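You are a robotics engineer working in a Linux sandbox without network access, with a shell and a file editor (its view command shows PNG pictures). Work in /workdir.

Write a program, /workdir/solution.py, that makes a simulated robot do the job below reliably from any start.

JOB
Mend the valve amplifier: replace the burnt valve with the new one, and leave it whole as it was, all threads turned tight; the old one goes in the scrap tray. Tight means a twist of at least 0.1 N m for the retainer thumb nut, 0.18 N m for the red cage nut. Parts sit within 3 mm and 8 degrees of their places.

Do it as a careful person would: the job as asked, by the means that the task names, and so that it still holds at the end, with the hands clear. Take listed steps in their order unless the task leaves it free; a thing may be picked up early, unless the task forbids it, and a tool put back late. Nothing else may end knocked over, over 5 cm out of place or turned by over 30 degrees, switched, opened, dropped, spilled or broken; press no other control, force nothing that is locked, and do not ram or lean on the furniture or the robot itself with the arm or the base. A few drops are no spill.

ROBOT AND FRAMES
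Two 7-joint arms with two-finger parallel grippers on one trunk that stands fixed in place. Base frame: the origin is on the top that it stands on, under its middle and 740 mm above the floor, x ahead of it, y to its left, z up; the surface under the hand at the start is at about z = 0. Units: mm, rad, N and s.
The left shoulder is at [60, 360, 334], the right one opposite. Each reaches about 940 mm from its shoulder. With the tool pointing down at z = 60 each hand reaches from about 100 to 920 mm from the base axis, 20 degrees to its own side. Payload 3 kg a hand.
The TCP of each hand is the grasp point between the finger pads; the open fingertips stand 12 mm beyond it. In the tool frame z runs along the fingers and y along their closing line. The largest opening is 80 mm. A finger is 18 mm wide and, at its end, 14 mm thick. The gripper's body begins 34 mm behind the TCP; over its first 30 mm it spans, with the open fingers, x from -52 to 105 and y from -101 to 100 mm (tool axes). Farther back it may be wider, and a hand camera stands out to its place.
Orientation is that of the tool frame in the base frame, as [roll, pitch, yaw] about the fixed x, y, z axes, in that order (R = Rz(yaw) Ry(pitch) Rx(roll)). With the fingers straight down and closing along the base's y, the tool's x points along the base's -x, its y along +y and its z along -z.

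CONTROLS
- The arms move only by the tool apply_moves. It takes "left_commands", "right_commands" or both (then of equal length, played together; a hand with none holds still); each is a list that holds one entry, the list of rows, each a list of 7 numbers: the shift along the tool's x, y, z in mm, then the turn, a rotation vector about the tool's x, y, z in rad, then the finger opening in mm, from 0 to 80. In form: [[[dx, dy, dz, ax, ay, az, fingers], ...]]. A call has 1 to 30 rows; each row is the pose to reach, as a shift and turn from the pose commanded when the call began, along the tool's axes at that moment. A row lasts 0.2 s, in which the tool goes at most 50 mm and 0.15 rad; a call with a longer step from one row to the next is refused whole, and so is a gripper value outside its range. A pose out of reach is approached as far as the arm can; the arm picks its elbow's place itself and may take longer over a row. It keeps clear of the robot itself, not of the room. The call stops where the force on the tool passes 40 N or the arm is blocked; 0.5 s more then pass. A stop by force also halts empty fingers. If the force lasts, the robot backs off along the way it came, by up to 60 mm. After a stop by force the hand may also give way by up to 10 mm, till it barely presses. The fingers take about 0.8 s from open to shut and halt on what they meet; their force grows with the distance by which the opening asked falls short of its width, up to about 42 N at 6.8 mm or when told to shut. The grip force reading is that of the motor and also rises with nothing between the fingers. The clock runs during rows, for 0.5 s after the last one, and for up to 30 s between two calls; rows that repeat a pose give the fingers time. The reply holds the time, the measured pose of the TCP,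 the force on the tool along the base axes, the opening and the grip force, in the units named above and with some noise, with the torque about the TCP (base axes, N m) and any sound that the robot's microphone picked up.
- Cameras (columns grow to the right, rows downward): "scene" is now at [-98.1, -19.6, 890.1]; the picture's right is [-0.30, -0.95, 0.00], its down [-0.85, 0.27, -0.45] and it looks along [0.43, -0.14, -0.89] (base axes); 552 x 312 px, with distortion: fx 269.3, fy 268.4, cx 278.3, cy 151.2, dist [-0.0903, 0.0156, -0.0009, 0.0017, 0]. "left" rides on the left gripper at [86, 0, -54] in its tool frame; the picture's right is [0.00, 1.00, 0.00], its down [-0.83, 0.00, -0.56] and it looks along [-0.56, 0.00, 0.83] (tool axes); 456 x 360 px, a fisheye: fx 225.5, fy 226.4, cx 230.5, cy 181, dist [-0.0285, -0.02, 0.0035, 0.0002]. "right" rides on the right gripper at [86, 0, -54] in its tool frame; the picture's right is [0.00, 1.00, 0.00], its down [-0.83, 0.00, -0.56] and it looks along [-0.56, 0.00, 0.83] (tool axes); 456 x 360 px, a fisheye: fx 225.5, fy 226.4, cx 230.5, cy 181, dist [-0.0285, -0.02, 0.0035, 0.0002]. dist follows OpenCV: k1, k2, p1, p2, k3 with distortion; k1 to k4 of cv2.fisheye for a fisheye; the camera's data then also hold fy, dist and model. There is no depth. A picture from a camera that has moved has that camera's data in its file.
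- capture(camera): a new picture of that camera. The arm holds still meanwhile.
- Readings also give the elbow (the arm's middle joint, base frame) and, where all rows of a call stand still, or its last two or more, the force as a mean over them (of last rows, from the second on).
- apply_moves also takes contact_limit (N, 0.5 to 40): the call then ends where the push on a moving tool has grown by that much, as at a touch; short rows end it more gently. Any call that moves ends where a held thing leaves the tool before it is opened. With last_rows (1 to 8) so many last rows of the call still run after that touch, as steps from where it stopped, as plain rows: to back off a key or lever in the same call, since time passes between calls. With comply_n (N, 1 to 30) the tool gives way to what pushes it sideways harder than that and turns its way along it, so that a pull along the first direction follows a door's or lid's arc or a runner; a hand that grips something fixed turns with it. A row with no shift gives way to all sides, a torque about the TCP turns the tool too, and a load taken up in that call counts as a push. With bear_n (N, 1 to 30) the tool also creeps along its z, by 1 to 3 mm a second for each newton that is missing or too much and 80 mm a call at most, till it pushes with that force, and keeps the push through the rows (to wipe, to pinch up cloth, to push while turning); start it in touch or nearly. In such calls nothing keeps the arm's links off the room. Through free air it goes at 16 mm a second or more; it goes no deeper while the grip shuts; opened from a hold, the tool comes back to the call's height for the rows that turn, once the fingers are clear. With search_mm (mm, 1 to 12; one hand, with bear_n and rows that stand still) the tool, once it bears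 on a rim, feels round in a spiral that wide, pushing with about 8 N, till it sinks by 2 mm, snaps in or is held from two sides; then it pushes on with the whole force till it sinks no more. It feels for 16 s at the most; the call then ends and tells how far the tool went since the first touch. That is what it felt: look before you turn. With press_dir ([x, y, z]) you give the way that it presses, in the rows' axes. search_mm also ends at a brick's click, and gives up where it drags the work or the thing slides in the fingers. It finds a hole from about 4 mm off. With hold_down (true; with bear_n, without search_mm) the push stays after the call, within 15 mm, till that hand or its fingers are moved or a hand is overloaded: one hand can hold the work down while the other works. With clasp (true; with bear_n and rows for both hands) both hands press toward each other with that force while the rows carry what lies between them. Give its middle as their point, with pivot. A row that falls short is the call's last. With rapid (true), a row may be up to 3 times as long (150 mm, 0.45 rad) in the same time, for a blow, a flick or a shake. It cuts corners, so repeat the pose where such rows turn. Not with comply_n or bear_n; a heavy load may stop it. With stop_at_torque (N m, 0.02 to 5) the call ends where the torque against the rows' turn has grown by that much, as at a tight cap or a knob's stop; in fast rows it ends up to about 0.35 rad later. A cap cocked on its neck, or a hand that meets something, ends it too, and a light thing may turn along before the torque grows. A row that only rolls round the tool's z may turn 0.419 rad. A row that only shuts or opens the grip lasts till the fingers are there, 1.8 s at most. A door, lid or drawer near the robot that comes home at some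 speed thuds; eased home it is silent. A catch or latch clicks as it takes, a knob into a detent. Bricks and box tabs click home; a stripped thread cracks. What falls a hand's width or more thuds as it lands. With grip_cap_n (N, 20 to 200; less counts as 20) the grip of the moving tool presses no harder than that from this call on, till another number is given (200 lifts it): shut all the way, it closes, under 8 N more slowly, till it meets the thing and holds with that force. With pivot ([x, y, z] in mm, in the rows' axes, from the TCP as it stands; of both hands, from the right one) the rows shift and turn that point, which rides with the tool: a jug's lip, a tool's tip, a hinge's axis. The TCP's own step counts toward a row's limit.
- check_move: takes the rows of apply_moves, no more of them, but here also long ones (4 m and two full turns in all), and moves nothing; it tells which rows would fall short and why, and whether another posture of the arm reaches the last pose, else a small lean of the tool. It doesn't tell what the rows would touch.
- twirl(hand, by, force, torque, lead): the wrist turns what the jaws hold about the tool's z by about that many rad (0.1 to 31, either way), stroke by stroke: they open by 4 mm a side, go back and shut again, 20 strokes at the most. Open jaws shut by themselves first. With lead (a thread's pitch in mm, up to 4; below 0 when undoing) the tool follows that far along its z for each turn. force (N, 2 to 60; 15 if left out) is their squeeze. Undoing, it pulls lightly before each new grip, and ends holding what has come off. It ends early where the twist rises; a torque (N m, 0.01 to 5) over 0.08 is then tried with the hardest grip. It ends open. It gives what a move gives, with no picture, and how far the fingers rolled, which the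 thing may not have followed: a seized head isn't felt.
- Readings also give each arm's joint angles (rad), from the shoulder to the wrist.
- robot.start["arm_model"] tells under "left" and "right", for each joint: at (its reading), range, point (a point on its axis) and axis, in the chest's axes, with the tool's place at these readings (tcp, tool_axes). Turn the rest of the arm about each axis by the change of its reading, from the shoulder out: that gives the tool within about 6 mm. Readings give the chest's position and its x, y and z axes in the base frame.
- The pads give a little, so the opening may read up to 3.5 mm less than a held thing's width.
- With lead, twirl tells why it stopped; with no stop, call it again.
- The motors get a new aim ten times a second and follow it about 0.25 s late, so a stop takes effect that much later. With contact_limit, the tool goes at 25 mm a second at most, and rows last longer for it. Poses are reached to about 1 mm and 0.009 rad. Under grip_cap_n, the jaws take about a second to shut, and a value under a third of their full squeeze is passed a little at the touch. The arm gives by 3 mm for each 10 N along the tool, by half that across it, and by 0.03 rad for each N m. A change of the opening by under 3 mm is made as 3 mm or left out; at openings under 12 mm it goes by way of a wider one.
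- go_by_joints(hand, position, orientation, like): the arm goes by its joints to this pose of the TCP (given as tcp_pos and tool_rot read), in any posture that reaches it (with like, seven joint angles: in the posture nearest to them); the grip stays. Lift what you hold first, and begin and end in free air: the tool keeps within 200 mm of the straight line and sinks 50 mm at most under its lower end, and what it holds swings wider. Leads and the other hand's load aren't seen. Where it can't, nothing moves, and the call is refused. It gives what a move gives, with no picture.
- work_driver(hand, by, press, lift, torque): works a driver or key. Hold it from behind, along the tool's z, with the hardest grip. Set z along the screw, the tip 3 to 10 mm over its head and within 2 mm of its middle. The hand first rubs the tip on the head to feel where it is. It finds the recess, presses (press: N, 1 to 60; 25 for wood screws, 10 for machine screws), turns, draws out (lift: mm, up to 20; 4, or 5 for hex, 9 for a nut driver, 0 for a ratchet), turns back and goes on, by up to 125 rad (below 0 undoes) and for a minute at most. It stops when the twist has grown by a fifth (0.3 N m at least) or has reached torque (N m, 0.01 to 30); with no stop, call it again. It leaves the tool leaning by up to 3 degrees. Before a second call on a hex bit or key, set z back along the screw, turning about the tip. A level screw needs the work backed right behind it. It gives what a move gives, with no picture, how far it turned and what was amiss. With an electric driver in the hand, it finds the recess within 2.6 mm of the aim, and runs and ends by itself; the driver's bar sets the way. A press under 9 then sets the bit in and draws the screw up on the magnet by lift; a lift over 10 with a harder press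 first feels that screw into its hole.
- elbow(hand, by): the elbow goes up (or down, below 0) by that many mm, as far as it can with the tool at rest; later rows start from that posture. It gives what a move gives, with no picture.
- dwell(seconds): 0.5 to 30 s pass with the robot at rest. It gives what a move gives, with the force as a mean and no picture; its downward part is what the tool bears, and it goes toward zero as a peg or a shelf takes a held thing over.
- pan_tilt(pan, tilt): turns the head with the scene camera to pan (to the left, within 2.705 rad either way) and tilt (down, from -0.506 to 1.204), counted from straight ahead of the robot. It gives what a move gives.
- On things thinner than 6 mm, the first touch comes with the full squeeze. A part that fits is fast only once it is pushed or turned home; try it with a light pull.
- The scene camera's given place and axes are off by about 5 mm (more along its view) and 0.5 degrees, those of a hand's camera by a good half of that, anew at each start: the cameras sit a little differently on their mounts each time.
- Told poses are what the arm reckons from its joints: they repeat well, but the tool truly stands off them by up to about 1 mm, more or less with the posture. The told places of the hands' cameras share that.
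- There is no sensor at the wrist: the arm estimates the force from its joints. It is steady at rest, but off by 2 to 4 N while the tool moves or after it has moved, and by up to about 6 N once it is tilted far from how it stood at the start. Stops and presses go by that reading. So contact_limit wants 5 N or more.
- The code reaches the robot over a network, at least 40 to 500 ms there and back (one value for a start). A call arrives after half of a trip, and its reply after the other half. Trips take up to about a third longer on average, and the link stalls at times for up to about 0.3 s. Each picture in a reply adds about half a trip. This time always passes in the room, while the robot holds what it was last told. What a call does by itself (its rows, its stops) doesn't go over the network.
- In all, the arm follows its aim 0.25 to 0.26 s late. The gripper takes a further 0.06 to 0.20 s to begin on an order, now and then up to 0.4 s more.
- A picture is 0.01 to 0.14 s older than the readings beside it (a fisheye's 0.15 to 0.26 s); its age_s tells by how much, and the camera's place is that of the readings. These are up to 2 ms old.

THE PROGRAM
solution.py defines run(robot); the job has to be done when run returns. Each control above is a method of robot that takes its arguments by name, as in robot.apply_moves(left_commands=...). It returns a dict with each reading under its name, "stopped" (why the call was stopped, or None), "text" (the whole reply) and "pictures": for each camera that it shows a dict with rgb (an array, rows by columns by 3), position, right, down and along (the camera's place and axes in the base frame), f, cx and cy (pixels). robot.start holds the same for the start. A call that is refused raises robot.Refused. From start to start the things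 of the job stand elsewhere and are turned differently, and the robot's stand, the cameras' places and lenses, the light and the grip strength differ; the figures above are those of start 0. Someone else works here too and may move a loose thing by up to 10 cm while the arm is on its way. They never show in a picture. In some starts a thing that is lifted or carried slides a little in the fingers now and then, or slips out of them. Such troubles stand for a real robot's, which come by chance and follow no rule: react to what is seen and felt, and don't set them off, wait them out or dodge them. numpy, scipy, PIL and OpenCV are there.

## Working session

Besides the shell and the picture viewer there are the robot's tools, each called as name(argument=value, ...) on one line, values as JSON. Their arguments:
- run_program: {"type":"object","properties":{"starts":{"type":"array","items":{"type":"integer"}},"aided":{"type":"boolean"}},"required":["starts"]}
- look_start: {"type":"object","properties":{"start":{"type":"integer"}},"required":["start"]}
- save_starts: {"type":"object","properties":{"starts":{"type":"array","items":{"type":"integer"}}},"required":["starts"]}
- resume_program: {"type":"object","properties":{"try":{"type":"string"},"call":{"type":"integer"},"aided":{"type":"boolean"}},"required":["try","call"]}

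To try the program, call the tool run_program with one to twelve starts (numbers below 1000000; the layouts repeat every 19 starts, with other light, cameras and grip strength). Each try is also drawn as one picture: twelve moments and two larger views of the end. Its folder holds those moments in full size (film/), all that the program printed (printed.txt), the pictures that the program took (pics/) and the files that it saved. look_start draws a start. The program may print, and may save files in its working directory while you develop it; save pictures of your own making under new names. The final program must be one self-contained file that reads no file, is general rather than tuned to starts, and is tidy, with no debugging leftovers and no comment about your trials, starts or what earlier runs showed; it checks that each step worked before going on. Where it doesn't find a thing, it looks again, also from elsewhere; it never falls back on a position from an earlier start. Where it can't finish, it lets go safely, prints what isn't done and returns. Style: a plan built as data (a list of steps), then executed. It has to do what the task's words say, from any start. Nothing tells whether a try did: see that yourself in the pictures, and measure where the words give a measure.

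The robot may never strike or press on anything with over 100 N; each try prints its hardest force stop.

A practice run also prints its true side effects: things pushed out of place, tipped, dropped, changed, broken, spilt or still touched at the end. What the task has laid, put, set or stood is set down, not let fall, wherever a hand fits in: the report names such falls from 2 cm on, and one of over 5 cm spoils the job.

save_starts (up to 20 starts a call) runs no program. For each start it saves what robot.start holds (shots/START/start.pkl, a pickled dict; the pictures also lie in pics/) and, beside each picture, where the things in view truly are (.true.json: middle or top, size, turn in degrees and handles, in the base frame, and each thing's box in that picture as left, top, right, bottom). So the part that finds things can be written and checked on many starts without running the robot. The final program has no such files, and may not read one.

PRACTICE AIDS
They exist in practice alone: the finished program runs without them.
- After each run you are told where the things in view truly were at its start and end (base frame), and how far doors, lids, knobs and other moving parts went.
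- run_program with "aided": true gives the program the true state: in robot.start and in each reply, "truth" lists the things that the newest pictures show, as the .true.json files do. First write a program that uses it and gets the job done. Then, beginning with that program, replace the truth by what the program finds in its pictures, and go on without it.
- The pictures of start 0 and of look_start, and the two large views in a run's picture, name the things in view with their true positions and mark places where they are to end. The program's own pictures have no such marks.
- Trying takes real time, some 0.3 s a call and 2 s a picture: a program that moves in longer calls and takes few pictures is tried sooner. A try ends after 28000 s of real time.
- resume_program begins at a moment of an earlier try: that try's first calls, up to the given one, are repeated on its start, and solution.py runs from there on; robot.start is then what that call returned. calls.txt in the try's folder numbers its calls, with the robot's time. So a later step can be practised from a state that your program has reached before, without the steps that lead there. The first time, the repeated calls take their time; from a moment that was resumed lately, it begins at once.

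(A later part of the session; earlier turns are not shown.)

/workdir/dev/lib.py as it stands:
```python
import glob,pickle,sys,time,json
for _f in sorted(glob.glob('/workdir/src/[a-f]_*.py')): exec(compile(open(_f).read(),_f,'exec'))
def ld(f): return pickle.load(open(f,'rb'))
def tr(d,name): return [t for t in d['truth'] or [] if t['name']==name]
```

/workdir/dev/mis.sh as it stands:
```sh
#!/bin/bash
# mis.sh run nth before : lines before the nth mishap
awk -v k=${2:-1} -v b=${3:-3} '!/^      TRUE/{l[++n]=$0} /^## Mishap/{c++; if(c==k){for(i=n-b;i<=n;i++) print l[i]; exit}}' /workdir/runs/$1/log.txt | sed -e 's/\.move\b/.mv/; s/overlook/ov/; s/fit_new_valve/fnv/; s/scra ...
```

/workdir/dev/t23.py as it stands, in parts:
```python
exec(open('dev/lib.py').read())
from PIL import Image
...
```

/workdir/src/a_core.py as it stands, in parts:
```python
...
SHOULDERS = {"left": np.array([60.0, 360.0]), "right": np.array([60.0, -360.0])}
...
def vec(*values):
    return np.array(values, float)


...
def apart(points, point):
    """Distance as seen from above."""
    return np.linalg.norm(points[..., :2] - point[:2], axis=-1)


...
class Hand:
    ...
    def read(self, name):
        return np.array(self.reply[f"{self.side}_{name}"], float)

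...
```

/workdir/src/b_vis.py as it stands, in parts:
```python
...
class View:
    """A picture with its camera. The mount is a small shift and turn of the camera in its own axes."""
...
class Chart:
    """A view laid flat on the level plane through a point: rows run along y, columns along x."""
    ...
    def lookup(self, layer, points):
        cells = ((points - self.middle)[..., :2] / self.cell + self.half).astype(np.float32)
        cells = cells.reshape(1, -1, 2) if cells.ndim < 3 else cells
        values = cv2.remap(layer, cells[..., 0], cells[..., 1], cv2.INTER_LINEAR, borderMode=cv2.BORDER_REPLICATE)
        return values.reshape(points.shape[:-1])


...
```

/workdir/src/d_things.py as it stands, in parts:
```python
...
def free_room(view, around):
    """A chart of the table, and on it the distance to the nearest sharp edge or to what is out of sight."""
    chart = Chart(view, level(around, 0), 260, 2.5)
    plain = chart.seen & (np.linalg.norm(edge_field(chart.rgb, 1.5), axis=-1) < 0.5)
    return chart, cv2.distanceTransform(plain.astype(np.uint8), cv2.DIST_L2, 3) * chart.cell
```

View /workdir/dev/o.png

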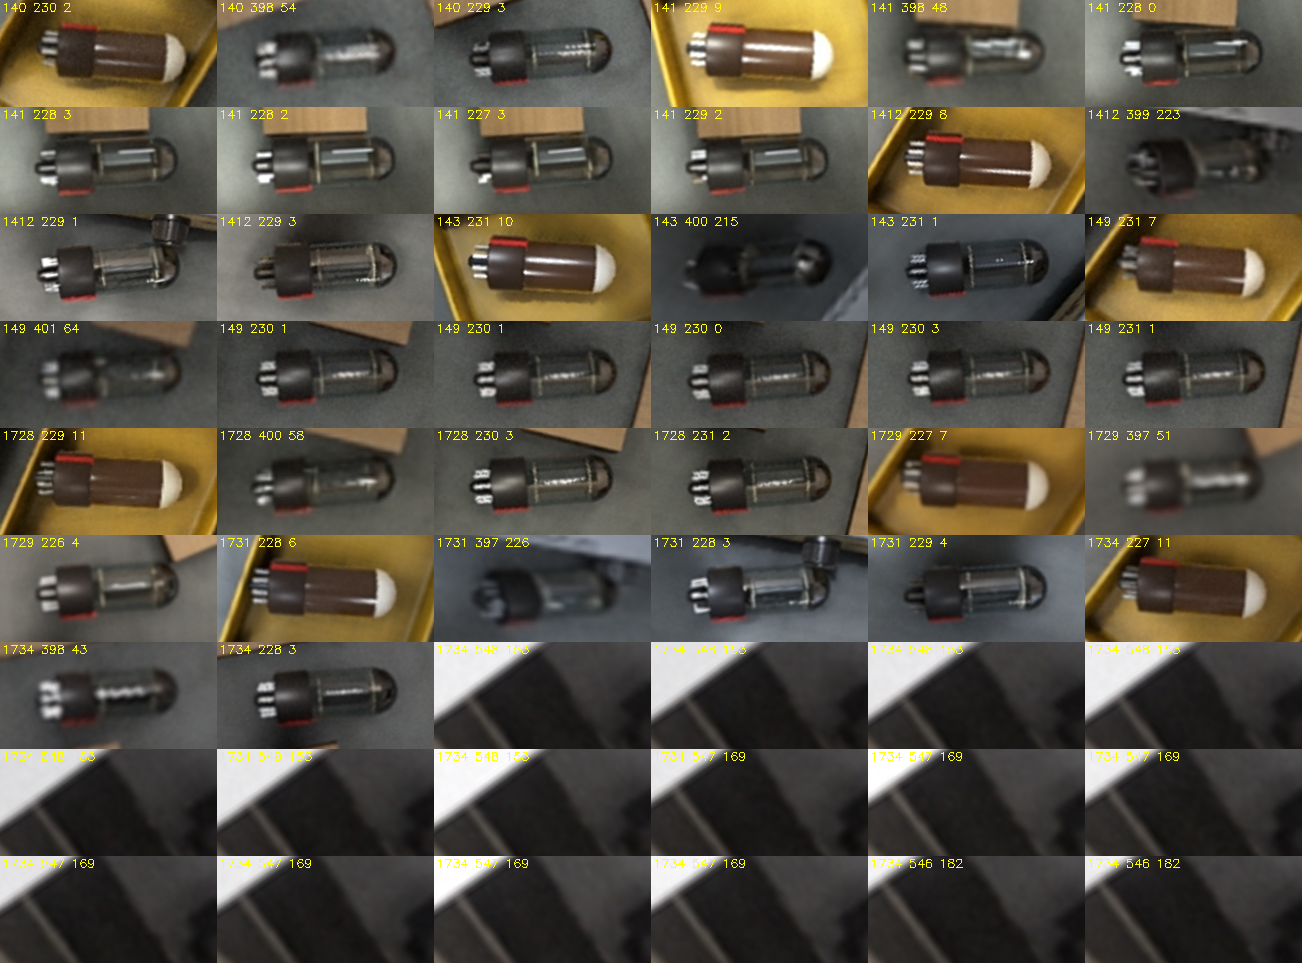

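run_program(starts=[20,21,23,25,26,27,30,34,37,22,24,32], aided=true)

```text
start 20: the program ran to its end; ended at 1295 s after 666 calls; force stops 0; side effects: none; picture: runs/018_start20/film.png
truly, at the start (base frame, mm): valve cage middle [254.0, 112.0, 107.0], turned -90.0 degrees; new valve middle [226.0, -117.0, 15.0], turned 110.0 degrees; red cage nut middle [254.0, 112.0, 170.0], turned -90.0 degrees; burnt valve middle [254.0, 47.0, 96.0], turned -90.0 degrees; scrap top [265.0, 389.0, 4.0], turned -87.0 degrees; leaflet middle [517.0, 113.0, 133.0], turned -94.0 degrees
truly, at the end (base frame, mm): valve cage middle [254.0, 112.0, 107.0], turned -90.0 degrees; red cage nut middle [254.0, 112.0, 170.0], turned -38.0 degrees; burnt valve middle [253.0, 387.0, 19.0], turned -72.0 degrees; scrap top [265.0, 389.0, 4.0], turned -87.0 degrees; valve amplifier middle [298.0, 110.0, 87.0], turned -90.0 degrees; valve amplifier tone knob middle [203.0, 115.0, 32.0], turned to 0.0 degrees (shut 0.0, open 300.0); valve amplifier volume knob middle [203.0, 172.0, 32.0], turned to 0.0 degrees (shut 0.0, open 300.0); leaflet middle [517.0, 113.0, 133.0], turned -94.0 degrees; valve holding block middle [214.0, -70.0, 11.0], turned -68.0 degrees; black coil middle [306.0, -725.0, 15.0], turned -90.0 degrees; cream coil middle [364.0, -725.0, 15.0], turned -90.0 degrees; pole piece board middle [286.0, -725.0, 9.0], turned -90.0 degrees; leaflet middle [570.0, -510.0, 133.0], turned -90.0 degrees; scrap tray middle [265.0, 389.0, 15.0], turned -87.0 degrees
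truly, parts that move: valve amplifier tone knob turns from 0 (shut) to 300 (open) degrees: 0 at the start, 0 to 0 on the way, 0 at the end; valve amplifier volume knob turns from 0 (shut) to 300 (open) degrees: 0 at the start, 0 to 0 on the way, 0 at the end
The amplifier is mended.

start 21: the program ran to its end; ended at 486 s after 283 calls; force stops 1, the hardest at 40 N; side effects: none; picture: runs/018_start21/film.png
truly, at the start (base frame, mm): valve cage middle [304.0, 12.0, 107.0], turned -90.0 degrees; new valve middle [345.0, -251.0, 15.0], turned -83.0 degrees; red cage nut middle [304.0, 12.0, 170.0], turned -90.0 degrees; burnt valve middle [304.0, -53.0, 96.0], turned -90.0 degrees; scrap top [317.0, 248.0, 4.0], turned -89.0 degrees; leaflet middle [618.0, 119.0, 133.0], turned -91.0 degrees; red bar magnet middle [421.0, -333.0, 13.0], turned -90.0 degrees; blue bar magnet middle [421.0, -437.0, 13.0], turned -90.0 degrees; brass base plate middle [348.0, -385.0, 31.0], turned -90.0 degrees
truly, at the end (base frame, mm): valve retainer middle [353.0, -53.0, 57.0], turned -90.0 degrees; valve cage middle [576.0, 537.0, 55.0], turned 0.0 degrees; new valve middle [345.0, -251.0, 15.0], turned -83.0 degrees; retainer thumb nut middle [479.0, 368.0, 7.0], turned -45.0 degrees; retainer thumb nut middle [434.0, 413.0, 7.0], turned 158.0 degrees; red cage nut middle [424.0, 486.0, 9.0], turned -140.0 degrees; burnt valve middle [303.0, -53.0, 96.0], turned -90.0 degrees; scrap top [317.0, 248.0, 4.0], turned -89.0 degrees; valve amplifier middle [348.0, 10.0, 87.0], turned -90.0 degrees; valve amplifier tone knob middle [253.0, 15.0, 32.0], turned to 0.0 degrees (shut 0.0, open 300.0); valve amplifier volume knob middle [253.0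, 72.0, 32.0], turned to 0.0 degrees (shut 0.0, open 300.0); valve holding block middle [316.0, -195.0, 11.0], turned -90.0 degrees; leaflet middle [618.0, 119.0, 133.0], turned -91.0 degrees; pickup cover middle [248.0, -385.0, 25.0], turned -90.0 degrees; blue bar magnet middle [421.0, -437.0, 13.0], turned -90.0 degrees; red bar magnet middle [421.0, -333.0, 13.0], turned -90.0 degrees
truly, parts that move: valve amplifier tone knob turns from 0 (shut) to 300 (open) degrees: 0 at the start, 0 to 0 on the way, 0 at the end; valve amplifier volume knob turns from 0 (shut) to 300 (open) degrees: 0 at the start, 0 to 0 on the way, 0 at the end
Mishap: there is no free place for the retainer.
Mishap while freeing the hands: there is no free place for the retainer.
Mishap while freeing the hands: there is no free place for the retainer.
Mishap: the left hand lost what it held.
Mishap: stopped in row 1 (left hand): the force on the tool passed its limit at 40 N (the readings are from after the stop); the commanded pose is now the measured one.
Mishap: the retainer is not between the fingers.
Not done: lift off the retainer; lay the burnt valve in the scrap tray; plug in the new valve; put the retainer back; tighten the outer thumb nut; tighten the inner thumb nut; find the thumb nuts again; put the cage back; tighten the red cage nut.

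start 23: the program ran to its end; ended at 530 s after 279 calls; force stops 0; side effects: none; picture: runs/018_start23/film.png
truly, at the start (base frame, mm): valve cage middle [304.0, -38.0, 107.0], turned -90.0 degrees; new valve middle [212.0, -113.0, 15.0], turned -80.0 degrees; red cage nut middle [304.0, -38.0, 170.0], turned -90.0 degrees; burnt valve middle [304.0, -103.0, 96.0], turned -90.0 degrees; scrap top [359.0, 206.0, 4.0], turned -100.0 degrees; leaflet middle [590.0, 3.0, 133.0], turned -87.0 degrees; red bar magnet middle [421.0, -383.0, 13.0], turned -90.0 degrees; scrap tray middle [359.0, 206.0, 15.0], turned -100.0 degrees; valve amplifier middle [349.0, -40.0, 87.0], turned -90.0 degrees; blue bar magnet middle [421.0, -487.0, 13.0], turned -90.0 degrees; brass base plate middle [348.0, -435.0, 31.0], turned -90.0 degrees; valve holding block middle [316.0, -245.0, 11.0], turned -90.0 degrees; cover board middle [331.0, -435.0, 8.0], turned -90.0 degrees; leaflet middle [620.0, -660.0, 133.0], turned -90.0 degrees
truly, at the end (base frame, mm): valve retainer middle [301.0, -101.0, 139.0], turned -91.0 degrees; valve cage middle [573.0, 488.0, 55.0], turned 0.0 degrees; new valve middle [212.0, -113.0, 15.0], turned -80.0 degrees; retainer thumb nut middle [508.0, 334.0, 7.0], turned -68.0 degrees; retainer thumb nut middle [417.0, 363.0, 7.0], turned 159.0 degrees; red cage nut middle [420.0, 440.0, 9.0], turned -135.0 degrees; burnt valve middle [301.0, -102.0, 96.0], turned -91.0 degrees; scrap top [359.0, 206.0, 4.0], turned -100.0 degrees; valve amplifier middle [347.0, -39.0, 87.0], turned -91.0 degrees; valve amplifier tone knob middle [252.0, -33.0, 32.0], turned to 0.0 degrees (shut 0.0, open 300.0); valve amplifier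 volume knob middle [252.0, 24.0, 32.0], turned to 0.0 degrees (shut 0.0, open 300.0); valve holding block middle [316.0, -245.0, 11.0], turned -90.0 degrees; leaflet middle [590.0, 3.0, 133.0], turned -87.0 degrees; pickup cover middle [248.0, -435.0, 25.0], turned -90.0 degrees; brass base plate middle [348.0, -435.0, 31.0], turned -90.0 degrees; blue bar magnet middle [421.0, -487.0, 13.0], turned -90.0 degrees
truly, parts that move: valve amplifier tone knob turns from 0 (shut) to 300 (open) degrees: 0 at the start, 0 to 0 on the way, 0 at the end; valve amplifier volume knob turns from 0 (shut) to 300 (open) degrees: 0 at the start, 0 to 0 on the way, 0 at the end
Mishap: there is no free place for the retainer.
Mishap while freeing the hands: there is no free place for the retainer.
Mishap while freeing the hands: there is no free place for the retainer.
Mishap: the left hand lost what it held.
Mishap: there is no free place for the retainer.
Mishap while freeing the hands: there is no free place for the retainer.
Mishap while freeing the hands: there is no free place for the retainer.
Mishap: the left hand lost what it held.
Not done: lift off the retainer; lay the burnt valve in the scrap tray; plug in the new valve; put the retainer back; tighten the outer thumb nut; tighten the inner thumb nut; find the thumb nuts again; put the cage back; tighten the red cage nut.

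start 25: the program ran to its end; ended at 198 s after 121 calls; force stops 0; side effects: va cage is still touched; picture: runs/018_start25/film.png
truly, at the start (base frame, mm): valve cage middle [304.0, -38.0, 107.0], turned -90.0 degrees; new valve middle [314.0, -214.0, 15.0], turned 170.0 degrees; red cage nut middle [304.0, -38.0, 170.0], turned -90.0 degrees; scrap top [361.0, 220.0, 4.0], turned -112.0 degrees; leaflet middle [580.0, -108.0, 133.0], turned -86.0 degrees; valve amplifier middle [349.0, -40.0, 87.0], turned -90.0 degrees; red bar magnet middle [421.0, -383.0, 13.0], turned -90.0 degrees; brass base plate middle [348.0, -435.0, 31.0], turned -90.0 degrees; valve holding block middle [325.0, -288.0, 11.0], turned -93.0 degrees; blue bar magnet middle [421.0, -487.0, 13.0], turned -90.0 degrees; valve amplifier volume knob middle [253.0, 22.0, 32.0], turned to 0.0 degrees (shut 0.0, open 300.0); cover board middle [331.0, -435.0, 8.0], turned -90.0 degrees; valve amplifier tone knob middle [253.0, -35.0, 32.0], turned to 0.0 degrees (shut 0.0, open 300.0); scrap tray middle [361.0, 220.0, 15.0], turned -112.0 degrees
truly, at the end (base frame, mm): valve retainer middle [304.0, -103.0, 139.0], turned -90.0 degrees; valve cage middle [304.0, -38.0, 292.0], turned -90.0 degrees; new valve middle [314.0, -214.0, 15.0], turned 170.0 degrees; retainer thumb nut middle [304.0, -72.0, 142.0], turned -90.0 degrees; retainer thumb nut middle [304.0, -134.0, 142.0], turned -90.0 degrees; red cage nut middle [422.0, 438.0, 9.0], turned -140.0 degrees; burnt valve middle [304.0, -103.0, 96.0], turned -90.0 degrees; scrap top [361.0, 220.0, 4.0], turned -112.0 degrees; valve amplifier middle [349.0, -40.0, 87.0], turned -90.0 degrees; valve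 amplifier tone knob middle [253.0, -35.0, 32.0], turned to 0.0 degrees (shut 0.0, open 300.0); valve amplifier volume knob middle [253.0, 22.0, 32.0], turned to 0.0 degrees (shut 0.0, open 300.0); leaflet middle [580.0, -108.0, 133.0], turned -86.0 degrees; valve holding block middle [325.0, -288.0, 11.0], turned -93.0 degrees; pickup cover middle [248.0, -435.0, 25.0], turned -90.0 degrees; scrap tray middle [361.0, 220.0, 15.0], turned -112.0 degrees; brass base plate middle [348.0, -435.0, 31.0], turned -90.0 degrees
truly, parts that move: valve amplifier volume knob turns from 0 (shut) to 300 (open) degrees: 0 at the start, 0 to 0 on the way, 0 at the end; valve amplifier tone knob turns from 0 (shut) to 300 (open) degrees: 0 at the start, 0 to 0 on the way, 0 at the end
Mishap: the left hand lost what it held.
Mishap: there is no free place for the cage.
Mishap while freeing the hands: there is no free place for the cage.
Mishap while freeing the hands: there is no free place for the cage.
Mishap: the left hand lost what it held.
Mishap: there is no free place for the cage.
Mishap while freeing the hands: there is no free place for the cage.
Mishap while freeing the hands: there is no free place for the cage.
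Not done: lift off the cage; find the thumb nuts; undo the outer thumb nut; undo the inner thumb nut; lift off the retainer; lay the burnt valve in the scrap tray; plug in the new valve; put the retainer back; tighten the outer thumb nut; tighten the inner thumb nut; find the thumb nuts again; put the cage back; tighten the red cage nut.

start 26: the program ran to its end; ended at 1359 s after 665 calls; force stops 0; side effects: none; picture: runs/018_start26/film.png
truly, at the start (base frame, mm): valve cage middle [254.0, -38.0, 107.0], turned -90.0 degrees; new valve middle [414.0, -234.0, 15.0], turned 7.0 degrees; red cage nut middle [254.0, -38.0, 170.0], turned -90.0 degrees; scrap top [232.0, 230.0, 4.0], turned -91.0 degrees; leaflet middle [561.0, 2.0, 133.0], turned -93.0 degrees; red bar magnet middle [371.0, -383.0, 13.0], turned -90.0 degrees; blue bar magnet middle [371.0, -487.0, 13.0], turned -90.0 degrees; brass base plate middle [298.0, -435.0, 31.0], turned -90.0 degrees; valve holding block middle [353.0, -245.0, 11.0], turned -99.0 degrees; cover board middle [281.0, -435.0, 8.0], turned -90.0 degrees; valve amplifier middle [299.0, -40.0, 87.0], turned -90.0 degrees
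truly, at the end (base frame, mm): valve cage middle [255.0, -38.0, 107.0], turned -90.0 degrees; red cage nut middle [254.0, -38.0, 170.0], turned -31.0 degrees; burnt valve middle [215.0, 247.0, 19.0], turned -70.0 degrees; scrap top [232.0, 230.0, 4.0], turned -91.0 degrees; valve amplifier middle [298.0, -40.0, 87.0], turned -90.0 degrees; valve amplifier tone knob middle [203.0, -35.0, 32.0], turned to 0.0 degrees (shut 0.0, open 300.0); valve amplifier volume knob middle [203.0, 22.0, 32.0], turned to 0.0 degrees (shut 0.0, open 300.0); leaflet middle [561.0, 2.0, 133.0], turned -93.0 degrees; valve holding block middle [353.0, -245.0, 11.0], turned -99.0 degrees; blue bar magnet middle [371.0, -487.0, 13.0], turned -90.0 degrees; leaflet middle [570.0, -660.0, 133.0], turned -90.0 degrees; brass base plate middle [298.0, -435.0, 31.0], turned -90.0 degrees; scrap tray middle [232.0, 230.0, 15.0], turned -91.0 degrees; pickup cover middle [198.0, -435.0, 25.0], turned -90.0 degrees; cover board middle [281.0, -435.0, 8.0], turned -90.0 degrees; red bar magnet middle [371.0, -383.0, 13.0], turned -90.0 degrees
truly, parts that move: valve amplifier tone knob turns from 0 (shut) to 300 (open) degrees: 0 at the start, 0 to 0 on the way, 0 at the end; valve amplifier volume knob turns from 0 (shut) to 300 (open) degrees: 0 at the start, 0 to 0 on the way, 0 at the end
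Mishap: the left arm falls short.
Mishap while freeing the hands: the left arm falls short.
Mishap while freeing the hands: the left arm falls short.
Mishap: the left arm falls short.
The amplifier is mended.

start 27: the program ran to its end; ended at 746 s after 413 calls; force stops 0; side effects: none; picture: runs/018_start27/film.png
truly, at the start (base frame, mm): valve cage middle [304.0, 62.0, 107.0], turned -90.0 degrees; new valve middle [213.0, -118.0, 15.0], turned 102.0 degrees; red cage nut middle [304.0, 62.0, 170.0], turned -90.0 degrees; burnt valve middle [304.0, -3.0, 96.0], turned -90.0 degrees; scrap top [328.0, 282.0, 4.0], turned -76.0 degrees; leaflet middle [613.0, 18.0, 133.0], turned -89.0 degrees; red bar magnet middle [421.0, -283.0, 13.0], turned -90.0 degrees; brass base plate middle [348.0, -335.0, 31.0], turned -90.0 degrees; blue bar magnet middle [421.0, -387.0, 13.0], turned -90.0 degrees; cover board middle [331.0, -335.0, 8.0], turned -90.0 degrees; valve amplifier middle [349.0, 60.0, 87.0], turned -90.0 degrees; pickup cover middle [248.0, -335.0, 25.0], turned -90.0 degrees
truly, at the end (base frame, mm): valve retainer middle [597.0, 430.0, 5.0], turned -91.0 degrees; valve cage middle [513.0, 588.0, 55.0], turned 0.0 degrees; new valve middle [301.0, -2.0, 96.0], turned -89.0 degrees; retainer thumb nut middle [527.0, 430.0, 7.0], turned 67.0 degrees; retainer thumb nut middle [466.0, 432.0, 7.0], turned 159.0 degrees; red cage nut middle [394.0, 433.0, 9.0], turned -128.0 degrees; burnt valve middle [319.0, 275.0, 19.0], turned -63.0 degrees; scrap top [328.0, 282.0, 4.0], turned -76.0 degrees; valve amplifier tone knob middle [251.0, 67.0, 32.0], turned to 0.0 degrees (shut 0.0, open 300.0); valve holding block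 middle [197.0, -70.0, 11.0], turned -93.0 degrees; valve amplifier middle [347.0, 60.0, 87.0], turned -91.0 degrees; valve amplifier volume knob middle [252.0, 124.0, 32.0], turned to 0.0 degrees (shut 0.0, open 300.0); pickup cover middle [248.0, -335.0, 25.0], turned -90.0 degrees; black coil middle [356.0, -775.0, 15.0], turned -90.0 degrees; pole piece board middle [336.0, -775.0, 9.0], turned -90.0 degrees; red bar magnet middle [421.0, -283.0, 13.0], turned -90.0 degrees
truly, parts that move: valve amplifier tone knob turns from 0 (shut) to 300 (open) degrees: 0 at the start, 0 to 0 on the way, 0 at the end; valve amplifier volume knob turns from 0 (shut) to 300 (open) degrees: 0 at the start, 0 to 0 on the way, 0 at the end
Mishap: the left hand lost what it held.
Mishap: stopped in row 11 (left hand): the arm was blocked (arm near the robot's body); the commanded pose is now the measured one.
Mishap while freeing the hands: stopped in row 4 (left hand): the arm was blocked (arm near the robot's body); the commanded pose is now the measured one.
Mishap while freeing the hands: stopped in row 1 (left hand): the arm was blocked (arm near the robot's body); the commanded pose is now the measured one.
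Mishap: the left arm falls short.
Mishap: there is no room for the fingers at the new valve.
Mishap: there is no room for the fingers at the new valve.
Mishap: there is no room for the fingers at the new valve.
Not done: plug in the new valve; put the retainer back; tighten the outer thumb nut; tighten the inner thumb nut; find the thumb nuts again; put the cage back; tighten the red cage nut.

start 30: the program ran to its end; ended at 511 s after 284 calls; force stops 0; side effects: none; picture: runs/018_start30/film.png
truly, at the start (base frame, mm): valve cage middle [254.0, -38.0, 107.0], turned -90.0 degrees; new valve middle [339.0, -276.0, 15.0], turned 12.0 degrees; red cage nut middle [254.0, -38.0, 170.0], turned -90.0 degrees; burnt valve middle [254.0, -103.0, 96.0], turned -90.0 degrees; scrap top [306.0, 231.0, 4.0], turned -82.0 degrees; leaflet middle [549.0, 27.0, 133.0], turned -86.0 degrees; leaflet middle [570.0, -660.0, 133.0], turned -90.0 degrees; red bar magnet middle [371.0, -383.0, 13.0], turned -90.0 degrees; blue bar magnet middle [371.0, -487.0, 13.0], turned -90.0 degrees
truly, at the end (base frame, mm): valve retainer middle [253.0, -101.0, 153.0], turned -91.0 degrees; valve cage middle [538.0, 486.0, 55.0], turned 0.0 degrees; new valve middle [339.0, -276.0, 15.0], turned 12.0 degrees; retainer thumb nut middle [463.0, 329.0, 7.0], turned -68.0 degrees; retainer thumb nut middle [403.0, 328.0, 7.0], turned 76.0 degrees; red cage nut middle [390.0, 436.0, 9.0], turned -129.0 degrees; burnt valve middle [253.0, -103.0, 96.0], turned -90.0 degrees; scrap top [306.0, 231.0, 4.0], turned -82.0 degrees; valve amplifier middle [298.0, -40.0, 87.0], turned -90.0 degrees; valve amplifier tone knob middle [203.0, -35.0, 32.0],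 turned to 0.0 degrees (shut 0.0, open 300.0); valve amplifier volume knob middle [203.0, 22.0, 32.0], turned to 0.0 degrees (shut 0.0, open 300.0); valve holding block middle [273.0, -260.0, 11.0], turned -112.0 degrees; leaflet middle [549.0, 27.0, 133.0], turned -86.0 degrees; blue bar magnet middle [371.0, -487.0, 13.0], turned -90.0 degrees; leaflet middle [570.0, -660.0, 133.0], turned -90.0 degrees; brass base plate middle [298.0, -435.0, 31.0], turned -90.0 degrees
truly, parts that move: valve amplifier tone knob turns from 0 (shut) to 300 (open) degrees: 0 at the start, 0 to 0 on the way, 0 at the end; valve amplifier volume knob turns from 0 (shut) to 300 (open) degrees: 0 at the start, 0 to 0 on the way, 0 at the end
Mishap: there is no free place for the retainer.
Mishap while freeing the hands: there is no free place for the retainer.
Mishap while freeing the hands: there is no free place for the retainer.
Mishap: the left hand lost what it held.
Mishap: there is no free place for the retainer.
Mishap while freeing the hands: there is no free place for the retainer.
Mishap while freeing the hands: there is no free place for the retainer.
Mishap: the left hand lost what it held.
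Not done: lift off the retainer; lay the burnt valve in the scrap tray; plug in the new valve; put the retainer back; tighten the outer thumb nut; tighten the inner thumb nut; find the thumb nuts again; put the cage back; tighten the red cage nut.

start 34: the program ran to its end; ended at 1275 s after 623 calls; force stops 1, the hardest at 42 N; side effects: none; picture: runs/018_start34/film.png
truly, at the start (base frame, mm): valve cage middle [304.0, 12.0, 107.0], turned -90.0 degrees; new valve middle [345.0, -254.0, 15.0], turned -77.0 degrees; red cage nut middle [304.0, 12.0, 170.0], turned -90.0 degrees; burnt valve middle [304.0, -53.0, 96.0], turned -90.0 degrees; scrap top [335.0, 286.0, 4.0], turned -69.0 degrees; leaflet middle [580.0, -49.0, 133.0], turned -92.0 degrees; red bar magnet middle [421.0, -333.0, 13.0], turned -90.0 degrees; blue bar magnet middle [421.0, -437.0, 13.0], turned -90.0 degrees
truly, at the end (base frame, mm): valve cage middle [303.0, 12.0, 107.0], turned -90.0 degrees; red cage nut middle [303.0, 12.0, 170.0], turned -30.0 degrees; burnt valve middle [325.0, 278.0, 19.0], turned -64.0 degrees; scrap top [335.0, 286.0, 4.0], turned -69.0 degrees; valve amplifier middle [348.0, 10.0, 87.0], turned -90.0 degrees; valve amplifier tone knob middle [252.0, 16.0, 32.0], turned to 0.0 degrees (shut 0.0, open 300.0); valve amplifier volume knob middle [253.0, 73.0, 32.0], turned to 0.0 degrees (shut 0.0, open 300.0); leaflet middle [580.0, -49.0, 133.0], turned -92.0 degrees; valve holding block middle [316.0, -195.0, 11.0], turned -90.0 degrees; scrap tray middle [335.0, 286.0, 15.0], turned -69.0 degrees; pickup cover middle [248.0, -385.0, 25.0], turned -90.0 degrees; blue bar magnet middle [421.0, -437.0, 13.0], turned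 -90.0 degrees; brass base plate middle [348.0, -385.0, 31.0], turned -90.0 degrees; leaflet middle [620.0, -610.0, 133.0], turned -90.0 degrees; black coil middle [356.0, -825.0, 15.0], turned -90.0 degrees
truly, parts that move: valve amplifier tone knob turns from 0 (shut) to 300 (open) degrees: 0 at the start, 0 to 0 on the way, 0 at the end; valve amplifier volume knob turns from 0 (shut) to 300 (open) degrees: 0 at the start, 0 to 0 on the way, 0 at the end
The amplifier is mended.

start 37: the program ran to its end; ended at 465 s after 282 calls; force stops 0; side effects: none; picture: runs/018_start37/film.png
truly, at the start (base frame, mm): valve cage middle [254.0, -38.0, 107.0], turned -90.0 degrees; new valve middle [187.0, -248.0, 15.0], turned -11.0 degrees; red cage nut middle [254.0, -38.0, 170.0], turned -90.0 degrees; burnt valve middle [254.0, -103.0, 96.0], turned -90.0 degrees; scrap top [291.0, 238.0, 4.0], turned -118.0 degrees; leaflet middle [505.0, 12.0, 133.0], turned -90.0 degrees; red bar magnet middle [371.0, -383.0, 13.0], turned -90.0 degrees; blue bar magnet middle [371.0, -487.0, 13.0], turned -90.0 degrees; brass base plate middle [298.0, -435.0, 31.0], turned -90.0 degrees; leaflet middle [570.0, -660.0, 133.0], turned -90.0 degrees; valve amplifier middle [299.0, -40.0, 87.0], turned -90.0 degrees; cover board middle [281.0, -435.0, 8.0], turned -90.0 degrees
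truly, at the end (base frame, mm): valve retainer middle [253.0, -103.0, 139.0], turned -90.0 degrees; valve cage middle [540.0, 487.0, 55.0], turned 0.0 degrees; new valve middle [187.0, -248.0, 15.0], turned -11.0 degrees; retainer thumb nut middle [458.0, 332.0, 7.0], turned -68.0 degrees; retainer thumb nut middle [397.0, 361.0, 7.0], turned 158.0 degrees; red cage nut middle [389.0, 436.0, 9.0], turned -132.0 degrees; burnt valve middle [253.0, -103.0, 96.0], turned -90.0 degrees; scrap top [291.0, 238.0, 4.0], turned -118.0 degrees; valve amplifier middle [298.0, -40.0, 87.0], turned -90.0 degrees; valve amplifier tone knob middle [203.0, -35.0, 32.0], turned to 0.0 degrees (shut 0.0, open 300.0); valve amplifier volume knob middle [203.0, 22.0, 32.0], turned to 0.0 degrees (shut 0.0, open 300.0); valve holding block middle [238.0, -258.0, 11.0], turned -91.0 degrees; leaflet middle [505.0, 12.0, 133.0], turned -90.0 degrees; blue bar magnet middle [371.0, -487.0, 13.0], turned -90.0 degrees; leaflet middle [570.0, -660.0, 133.0], turned -90.0 degrees; brass base plate middle [298.0, -435.0, 31.0], turned -90.0 degrees
truly, parts that move: valve amplifier tone knob turns from 0 (shut) to 300 (open) degrees: 0 at the start, 0 to 0 on the way, 0 at the end; valve amplifier volume knob turns from 0 (shut) to 300 (open) degrees: 0 at the start, 0 to 0 on the way, 0 at the end
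Mishap: there is no free place for the retainer.
Mishap while freeing the hands: there is no free place for the retainer.
Mishap while freeing the hands: there is no free place for the retainer.
Mishap: the left hand lost what it held.
Mishap: there is no free place for the retainer.
Mishap while freeing the hands: there is no free place for the retainer.
Mishap while freeing the hands: there is no free place for the retainer.
Mishap: the left hand lost what it held.
Not done: lift off the retainer; lay the burnt valve in the scrap tray; plug in the new valve; put the retainer back; tighten the outer thumb nut; tighten the inner thumb nut; find the thumb nuts again; put the cage back; tighten the red cage nut.

start 22: the program ran to its end; ended at 734 s after 401 calls; force stops 0; side effects: none; picture: runs/018_start22/film.png
truly, at the start (base frame, mm): valve cage middle [304.0, -88.0, 107.0], turned -90.0 degrees; new valve middle [205.0, -142.0, 15.0], turned -130.0 degrees; red cage nut middle [304.0, -88.0, 170.0], turned -90.0 degrees; burnt valve middle [304.0, -153.0, 96.0], turned -90.0 degrees; scrap top [355.0, 178.0, 4.0], turned -90.0 degrees; red bar magnet middle [421.0, -433.0, 13.0], turned -90.0 degrees; leaflet middle [586.0, -97.0, 133.0], turned -99.0 degrees; valve holding block middle [316.0, -295.0, 11.0], turned -90.0 degrees; brass base plate middle [348.0, -485.0, 31.0], turned -90.0 degrees; blue bar magnet middle [421.0, -537.0, 13.0], turned -90.0 degrees; cover board middle [331.0, -485.0, 8.0], turned -90.0 degrees; valve amplifier middle [349.0, -90.0, 87.0], turned -90.0 degrees; pickup cover middle [248.0, -485.0, 25.0], turned -90.0 degrees
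truly, at the end (base frame, mm): valve retainer middle [575.0, 285.0, 5.0], turned -90.0 degrees; valve cage middle [570.0, 439.0, 55.0], turned 0.0 degrees; new valve middle [303.0, -153.0, 96.0], turned -87.0 degrees; retainer thumb nut middle [504.0, 284.0, 7.0], turned -67.0 degrees; retainer thumb nut middle [429.0, 314.0, 7.0], turned -156.0 degrees; red cage nut middle [420.0, 388.0, 9.0], turned -132.0 degrees; burnt valve middle [353.0, 168.0, 19.0], turned 0.0 degrees; scrap top [355.0, 177.0, 4.0], turned -90.0 degrees; valve amplifier tone knob middle [253.0, -84.0, 32.0], turned to 0.0 degrees (shut 0.0, open 300.0); valve amplifier middle [348.0, -90.0, 87.0], turned -90.0 degrees; valve holding block middle [316.0, -295.0, 11.0], turned -90.0 degrees; valve amplifier volume knob middle [253.0, -27.0, 32.0], turned to 0.0 degrees (shut 0.0, open 300.0); pickup cover middle [248.0, -485.0, 25.0], turned -90.0 degrees; brass base plate middle [348.0, -485.0, 31.0], turned -90.0 degrees; blue bar magnet middle [421.0, -537.0, 13.0], turned -90.0 degrees; cover board middle [331.0, -485.0, 8.0], turned -90.0 degrees
truly, parts that move: valve amplifier tone knob turns from 0 (shut) to 300 (open) degrees: 0 at the start, 0 to 0 on the way, 0 at the end; valve amplifier volume knob turns from 0 (shut) to 300 (open) degrees: 0 at the start, 0 to 0 on the way, 0 at the end
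Mishap: the left arm falls short.
Mishap: there is no room for the fingers at the new valve.
Mishap: there is no room for the fingers at the new valve.
Mishap: there is no room for the fingers at the new valve.
Not done: plug in the new valve; put the retainer back; tighten the outer thumb nut; tighten the inner thumb nut; find the thumb nuts again; put the cage back; tighten the red cage nut.

start 24: the program ran to its end; ended at 1178 s after 649 calls; force stops 0; side effects: none; picture: runs/018_start24/film.png
truly, at the start (base frame, mm): valve cage middle [254.0, 12.0, 107.0], turned -90.0 degrees; new valve middle [230.0, -249.0, 15.0], turned 90.0 degrees; red cage nut middle [254.0, 12.0, 170.0], turned -90.0 degrees; burnt valve middle [254.0, -53.0, 96.0], turned -90.0 degrees; scrap top [309.0, 267.0, 4.0], turned -55.0 degrees; leaflet middle [515.0, -13.0, 133.0], turned -90.0 degrees; valve amplifier middle [299.0, 10.0, 87.0], turned -90.0 degrees; scrap tray middle [309.0, 267.0, 15.0], turned -55.0 degrees; red bar magnet middle [371.0, -333.0, 13.0], turned -90.0 degrees; valve amplifier volume knob middle [203.0, 72.0, 32.0], turned to 0.0 degrees (shut 0.0, open 300.0)
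truly, at the end (base frame, mm): valve cage middle [253.0, 13.0, 107.0], turned -91.0 degrees; red cage nut middle [253.0, 13.0, 170.0], turned -33.0 degrees; burnt valve middle [302.0, 262.0, 19.0], turned -53.0 degrees; scrap top [309.0, 267.0, 4.0], turned -55.0 degrees; valve amplifier middle [297.0, 10.0, 87.0], turned -91.0 degrees; valve amplifier tone knob middle [202.0, 16.0, 32.0], turned to 0.0 degrees (shut 0.0, open 300.0); valve amplifier volume knob middle [203.0, 73.0, 32.0], turned to 0.0 degrees (shut 0.0, open 300.0); leaflet middle [515.0, -13.0, 133.0], turned -90.0 degrees; valve holding block middle [266.0, -195.0, 11.0], turned -90.0 degrees; leaflet middle [570.0, -610.0, 133.0], turned -90.0 degrees; scrap tray middle [309.0, 267.0, 15.0], turned -55.0 degrees; blue bar magnet middle [371.0, -437.0, 13.0], turned -90.0 degrees; brass base plate middle [298.0, -385.0, 31.0], turned -90.0 degrees; pickup cover middle [198.0, -385.0, 25.0], turned -90.0 degrees; black coil middle [306.0, -825.0, 15.0], turned -90.0 degrees
truly, parts that move: valve amplifier volume knob turns from 0 (shut) to 300 (open) degrees: 0 at the start, 0 to 0 on the way, 0 at the end; valve amplifier tone knob turns from 0 (shut) to 300 (open) degrees: 0 at the start, 0 to 0 on the way, 0 at the end
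Mishap: the left arm falls short.
The amplifier is mended.

start 32: the program ran to its end; ended at 545 s after 277 calls; force stops 0; side effects: none; picture: runs/018_start32/film.png
truly, at the start (base frame, mm): valve cage middle [254.0, 112.0, 107.0], turned -90.0 degrees; new valve middle [143.0, 58.0, 15.0], turned -84.0 degrees; red cage nut middle [254.0, 112.0, 170.0], turned -90.0 degrees; burnt valve middle [254.0, 47.0, 96.0], turned -90.0 degrees; scrap top [323.0, 374.0, 4.0], turned -128.0 degrees; leaflet middle [552.0, 223.0, 133.0], turned -91.0 degrees; scrap tray middle [323.0, 374.0, 15.0], turned -128.0 degrees; valve amplifier middle [298.0, 110.0, 87.0], turned -90.0 degrees
truly, at the end (base frame, mm): valve retainer middle [254.0, 47.0, 139.0], turned -90.0 degrees; valve cage middle [528.0, 637.0, 55.0], turned 0.0 degrees; new valve middle [143.0, 58.0, 15.0], turned -84.0 degrees; retainer thumb nut middle [431.0, 480.0, 7.0], turned -46.0 degrees; retainer thumb nut middle [385.0, 514.0, 7.0], turned 158.0 degrees; red cage nut middle [374.0, 587.0, 9.0], turned -146.0 degrees; burnt valve middle [254.0, 47.0, 96.0], turned -90.0 degrees; scrap top [323.0, 374.0, 4.0], turned -128.0 degrees; valve amplifier middle [298.0, 110.0, 87.0], turned -90.0 degrees; valve amplifier tone knob middle [203.0, 115.0, 32.0], turned to 0.0 degrees (shut 0.0, open 300.0); valve amplifier volume knob middle [203.0, 172.0, 32.0], turned to 0.0 degrees (shut 0.0, open 300.0); valve holding block middle [167.0, 3.0, 11.0], turned -114.0 degrees; black coil middle [306.0, -725.0, 15.0], turned -90.0 degrees; cream coil middle [364.0, -725.0, 15.0], turned -90.0 degrees; pole piece board middle [286.0, -725.0, 9.0], turned -90.0 degrees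; leaflet middle [552.0, 223.0, 133.0], turned -91.0 degrees
truly, parts that move: valve amplifier tone knob turns from 0 (shut) to 300 (open) degrees: 0 at the start, 0 to 0 on the way, 0 at the end; valve amplifier volume knob turns from 0 (shut) to 300 (open) degrees: 0 at the start, 0 to 0 on the way, 0 at the end
Mishap: there is no free place for the retainer.
Mishap while freeing the hands: there is no free place for the retainer.
Mishap while freeing the hands: there is no free place for the retainer.
Mishap: the left hand lost what it held.
Mishap: there is no free place for the retainer.
Mishap while freeing the hands: there is no free place for the retainer.
Mishap while freeing the hands: there is no free place for the retainer.
Mishap: the left hand lost what it held.
Not done: lift off the retainer; lay the burnt valve in the scrap tray; plug in the new valve; put the retainer back; tighten the outer thumb nut; tighten the inner thumb nut; find the thumb nuts again; put the cage back; tighten the red cage nut.
```

```bash
cd /workdir; for s in 22 24 26; do echo == $s; dev/mis.sh 018_start$s 1 5 250; done; echo == 27;  dev/mis.sh 018_start27 1 2 200; dev/mis.sh 018_start27 2 4 250; echo == 25;  dev/mis.sh 018_start25 1 2 200; echo; grep "force on the tool passed" runs/018_start34/log.txt | cut -c1-250
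```

```text
== 22
377 t696 fnv.lower_onto.feel L [303.3 -152.9 121.6] yaw -51 F [2.0 -1.4 1.7] Tz 0.02 w 28.1 37.2 CL8  
378 t699 fnv L [302.9 -153.3 120.2] yaw -51 F [-2.4 7.7 30.3] Tz 0.0 w 28.1 38.3 {'bear_n': 30}  HEARD snap
      TEXT left joints allow a turn about the tool's z of: [4.538 -2.443] | heard: snap
379 t700 fnv.release.fingers L [302.8 -153.8 120.0] yaw -51 F [2.6 -1.5 0.3] Tz 0.0 w 42.1 0.2   
380 t702 fnv.release.back_off L [302.9 -152.3 162.4] yaw -51 F [1.5 -1.9 -2.2] Tz -0.21 w 42.1 0.1   
## Mishap: the left arm falls short.
== 24
370 t611 fnv L [251.8 -51.2 122.7] yaw -50 F [-1.5 8.7 28.6] Tz -0.01 w 26.6 43.0 {'bear_n': 30}  HEARD snap
      TEXT left joints allow a turn about the tool's z of: [4.712 -1.745] | heard: snap
371 t613 fnv.release.fingers L [251.8 -51.2 122.6] yaw -50 F [1.1 2.3 -1.3] Tz 0.03 w 41.6 0.1   
372 t615 fnv.release.back_off L [250.5 -49.4 167.5] yaw -50 tilt 1 F [2.3 0.7 -1.8] Tz 0.02 w 41.6 0.0   
374 t620 put_back.take.locate.ov.move_to_first L [481.8 330.7 73.7] yaw -135 tilt 14 F [-1.1 -0.3 0.5] Tz 0.05 w 41.6 0.0   
## Mishap: the left arm falls short.
== 26
330 t602 fnv.pick_up.draw_out.settle L [430.8 -257.1 49.6] yaw -88 tilt 25 F [-0.6 1.6 1.1] Tz 0.0 w 39.9 0.1   
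331 t605 fnv.pick_up.draw_out.feel L [422.8 -253.3 28.8] yaw -88 tilt 25 F [0.2 1.1 2.5] Tz 0.17 w 39.9 0.0 CL8  
332 t606 fnv.pick_up.draw_out.fingers L [422.9 -253.4 29.0] yaw -88 tilt 25 F [0.2 0.9 2.5] Tz 0.19 w 30.6 14.6 cap20  
333 t608 fnv.pick_up.draw_out.feel L [427.2 -259.8 29.1] yaw -88 tilt 25 F [-0.7 0.6 1.6] Tz -0.12 w 30.6 14.5 CL12  
      TEXT left hand out of reach approached as far as the arm can: row 3 (row 3: the arm is stretched; short by 4.0 mm and 0.0 rad) | left joints allow a turn about the tool's z of: [3.142 -2.618]
## Mishap: the left arm falls short.
== 27
87 t142 undo.park.move_to_first L [408.9 486.6 63.2] yaw -75 F [0.5 0.8 1.2] Tz -0.04 w 0.0 34.6  STOP row 18 the held thing left the tool
      TEXT left joints allow a turn about the tool's z of: [2.793 -4.538] | stopped in row 18 the held thing left the tool
## Mishap: the left hand lost what it held.
88 t144 free_hands.fingers L [409.0 486.4 63.3] yaw -75 F [0.4 0.5 0.4] Tz -0.04 w 11.9 0.0   
89 t145 free_hands.back_off L [409.1 486.2 93.2] yaw -75 F [1.1 -0.6 -1.3] Tz -0.1 w 11.9 0.0   
91 t148 undo.locate.ov.move_to_first L [379.4 434.2 69.4] yaw -115 tilt 13 F [0.3 -0.9 0.3] Tz 0.14 w 11.9 0.1  STOP row 11 the arm was blocked (arm near the robot's body)
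      TEXT left joints allow a turn about the tool's z of: [2.618 -5.236] | stops so far: 1 | stopped in row 11 the arm was blocked (arm near the robot's body)
## Mishap: stopped in row 11 the arm was blocked (arm near the robot's body)
== 25
102 t165 lift_off.lift L [303.8 -36.7 184.9] yaw -90 F [-0.1 0.5 -0.9] Tz 0.17 w 19.7 0.2  STOP row 8 the held thing left the tool
      TEXT left joints allow a turn about the tool's z of: [2.967 -2.618] | stopped in row 8 the held thing left the tool
## Mishap: the left hand lost what it held.

363 t675 fit_new_valve L [303.6, -53.3, 124.5] yaw -49 tilt 1 F [-5.9, 5.9, 1.1] Tz -0.06 w 26.7 35.2 {'bear_n': 30} STOP stopped in row 8 (left hand): the force on the tool passed its limit at 42 N (the readings are from after the  HEARD snap
      TEXT left joints allow a turn about the tool's z of: [4.538, -1.745] | heard: snap | stops so far: 1, the hardest at 42 N | stopped in row 8 (left hand): the force on the tool passed its limit at 42 N (the readings are from after the stop); the
```

```bash
cd /workdir; cat > dev/t24.py <<'E'
exec(open('dev/lib.py').read())
from PIL import Image
ims=[]
for s in (21,23,25,30,32,37):
    fs=[f for f in sorted(glob.glob(f'runs/018_start{s}/c00*.pkl')) if ld(f)['where']=='look_round.overlook']
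    d=ld(fs[-1]); v=View(d['pic'],d['mount']); post=d['post']
    ch=Chart(v,post+vec(130,440,0),330,1.5); im=ch.rgb.astype(np.uint8).copy()
    c2,room=free_room(v,post+vec(150,460,0))
    r=c2.lookup(room,ch.points); im[(r<1)&(np.abs(ch.points-c2.middle).max(-1)<258)]=(255,0,255)
    im[np.abs(apart(ch.points,SHOULDERS['left'])-335)<1]=(0,255,0)
    rel=ch.points-post
    im[((rel[...,0]+0.7)%100<1.5)|((rel[...,1]+0.7)%100<1.5)]=(0,255,255)
    im=np.ascontiguousarray(im.transpose(1,0,2)[::-1,::-1]); cv2.putText(im,str(s),(3,15),0,0.6,(255,255,0),2); ims.append(im)
Image.fromarray(np.vstack([np.hstack(ims[:3]),np.hstack(ims[3:])])).save('dev/o.png')
E
python3 dev/t24.py
```

```text
(no output)
```

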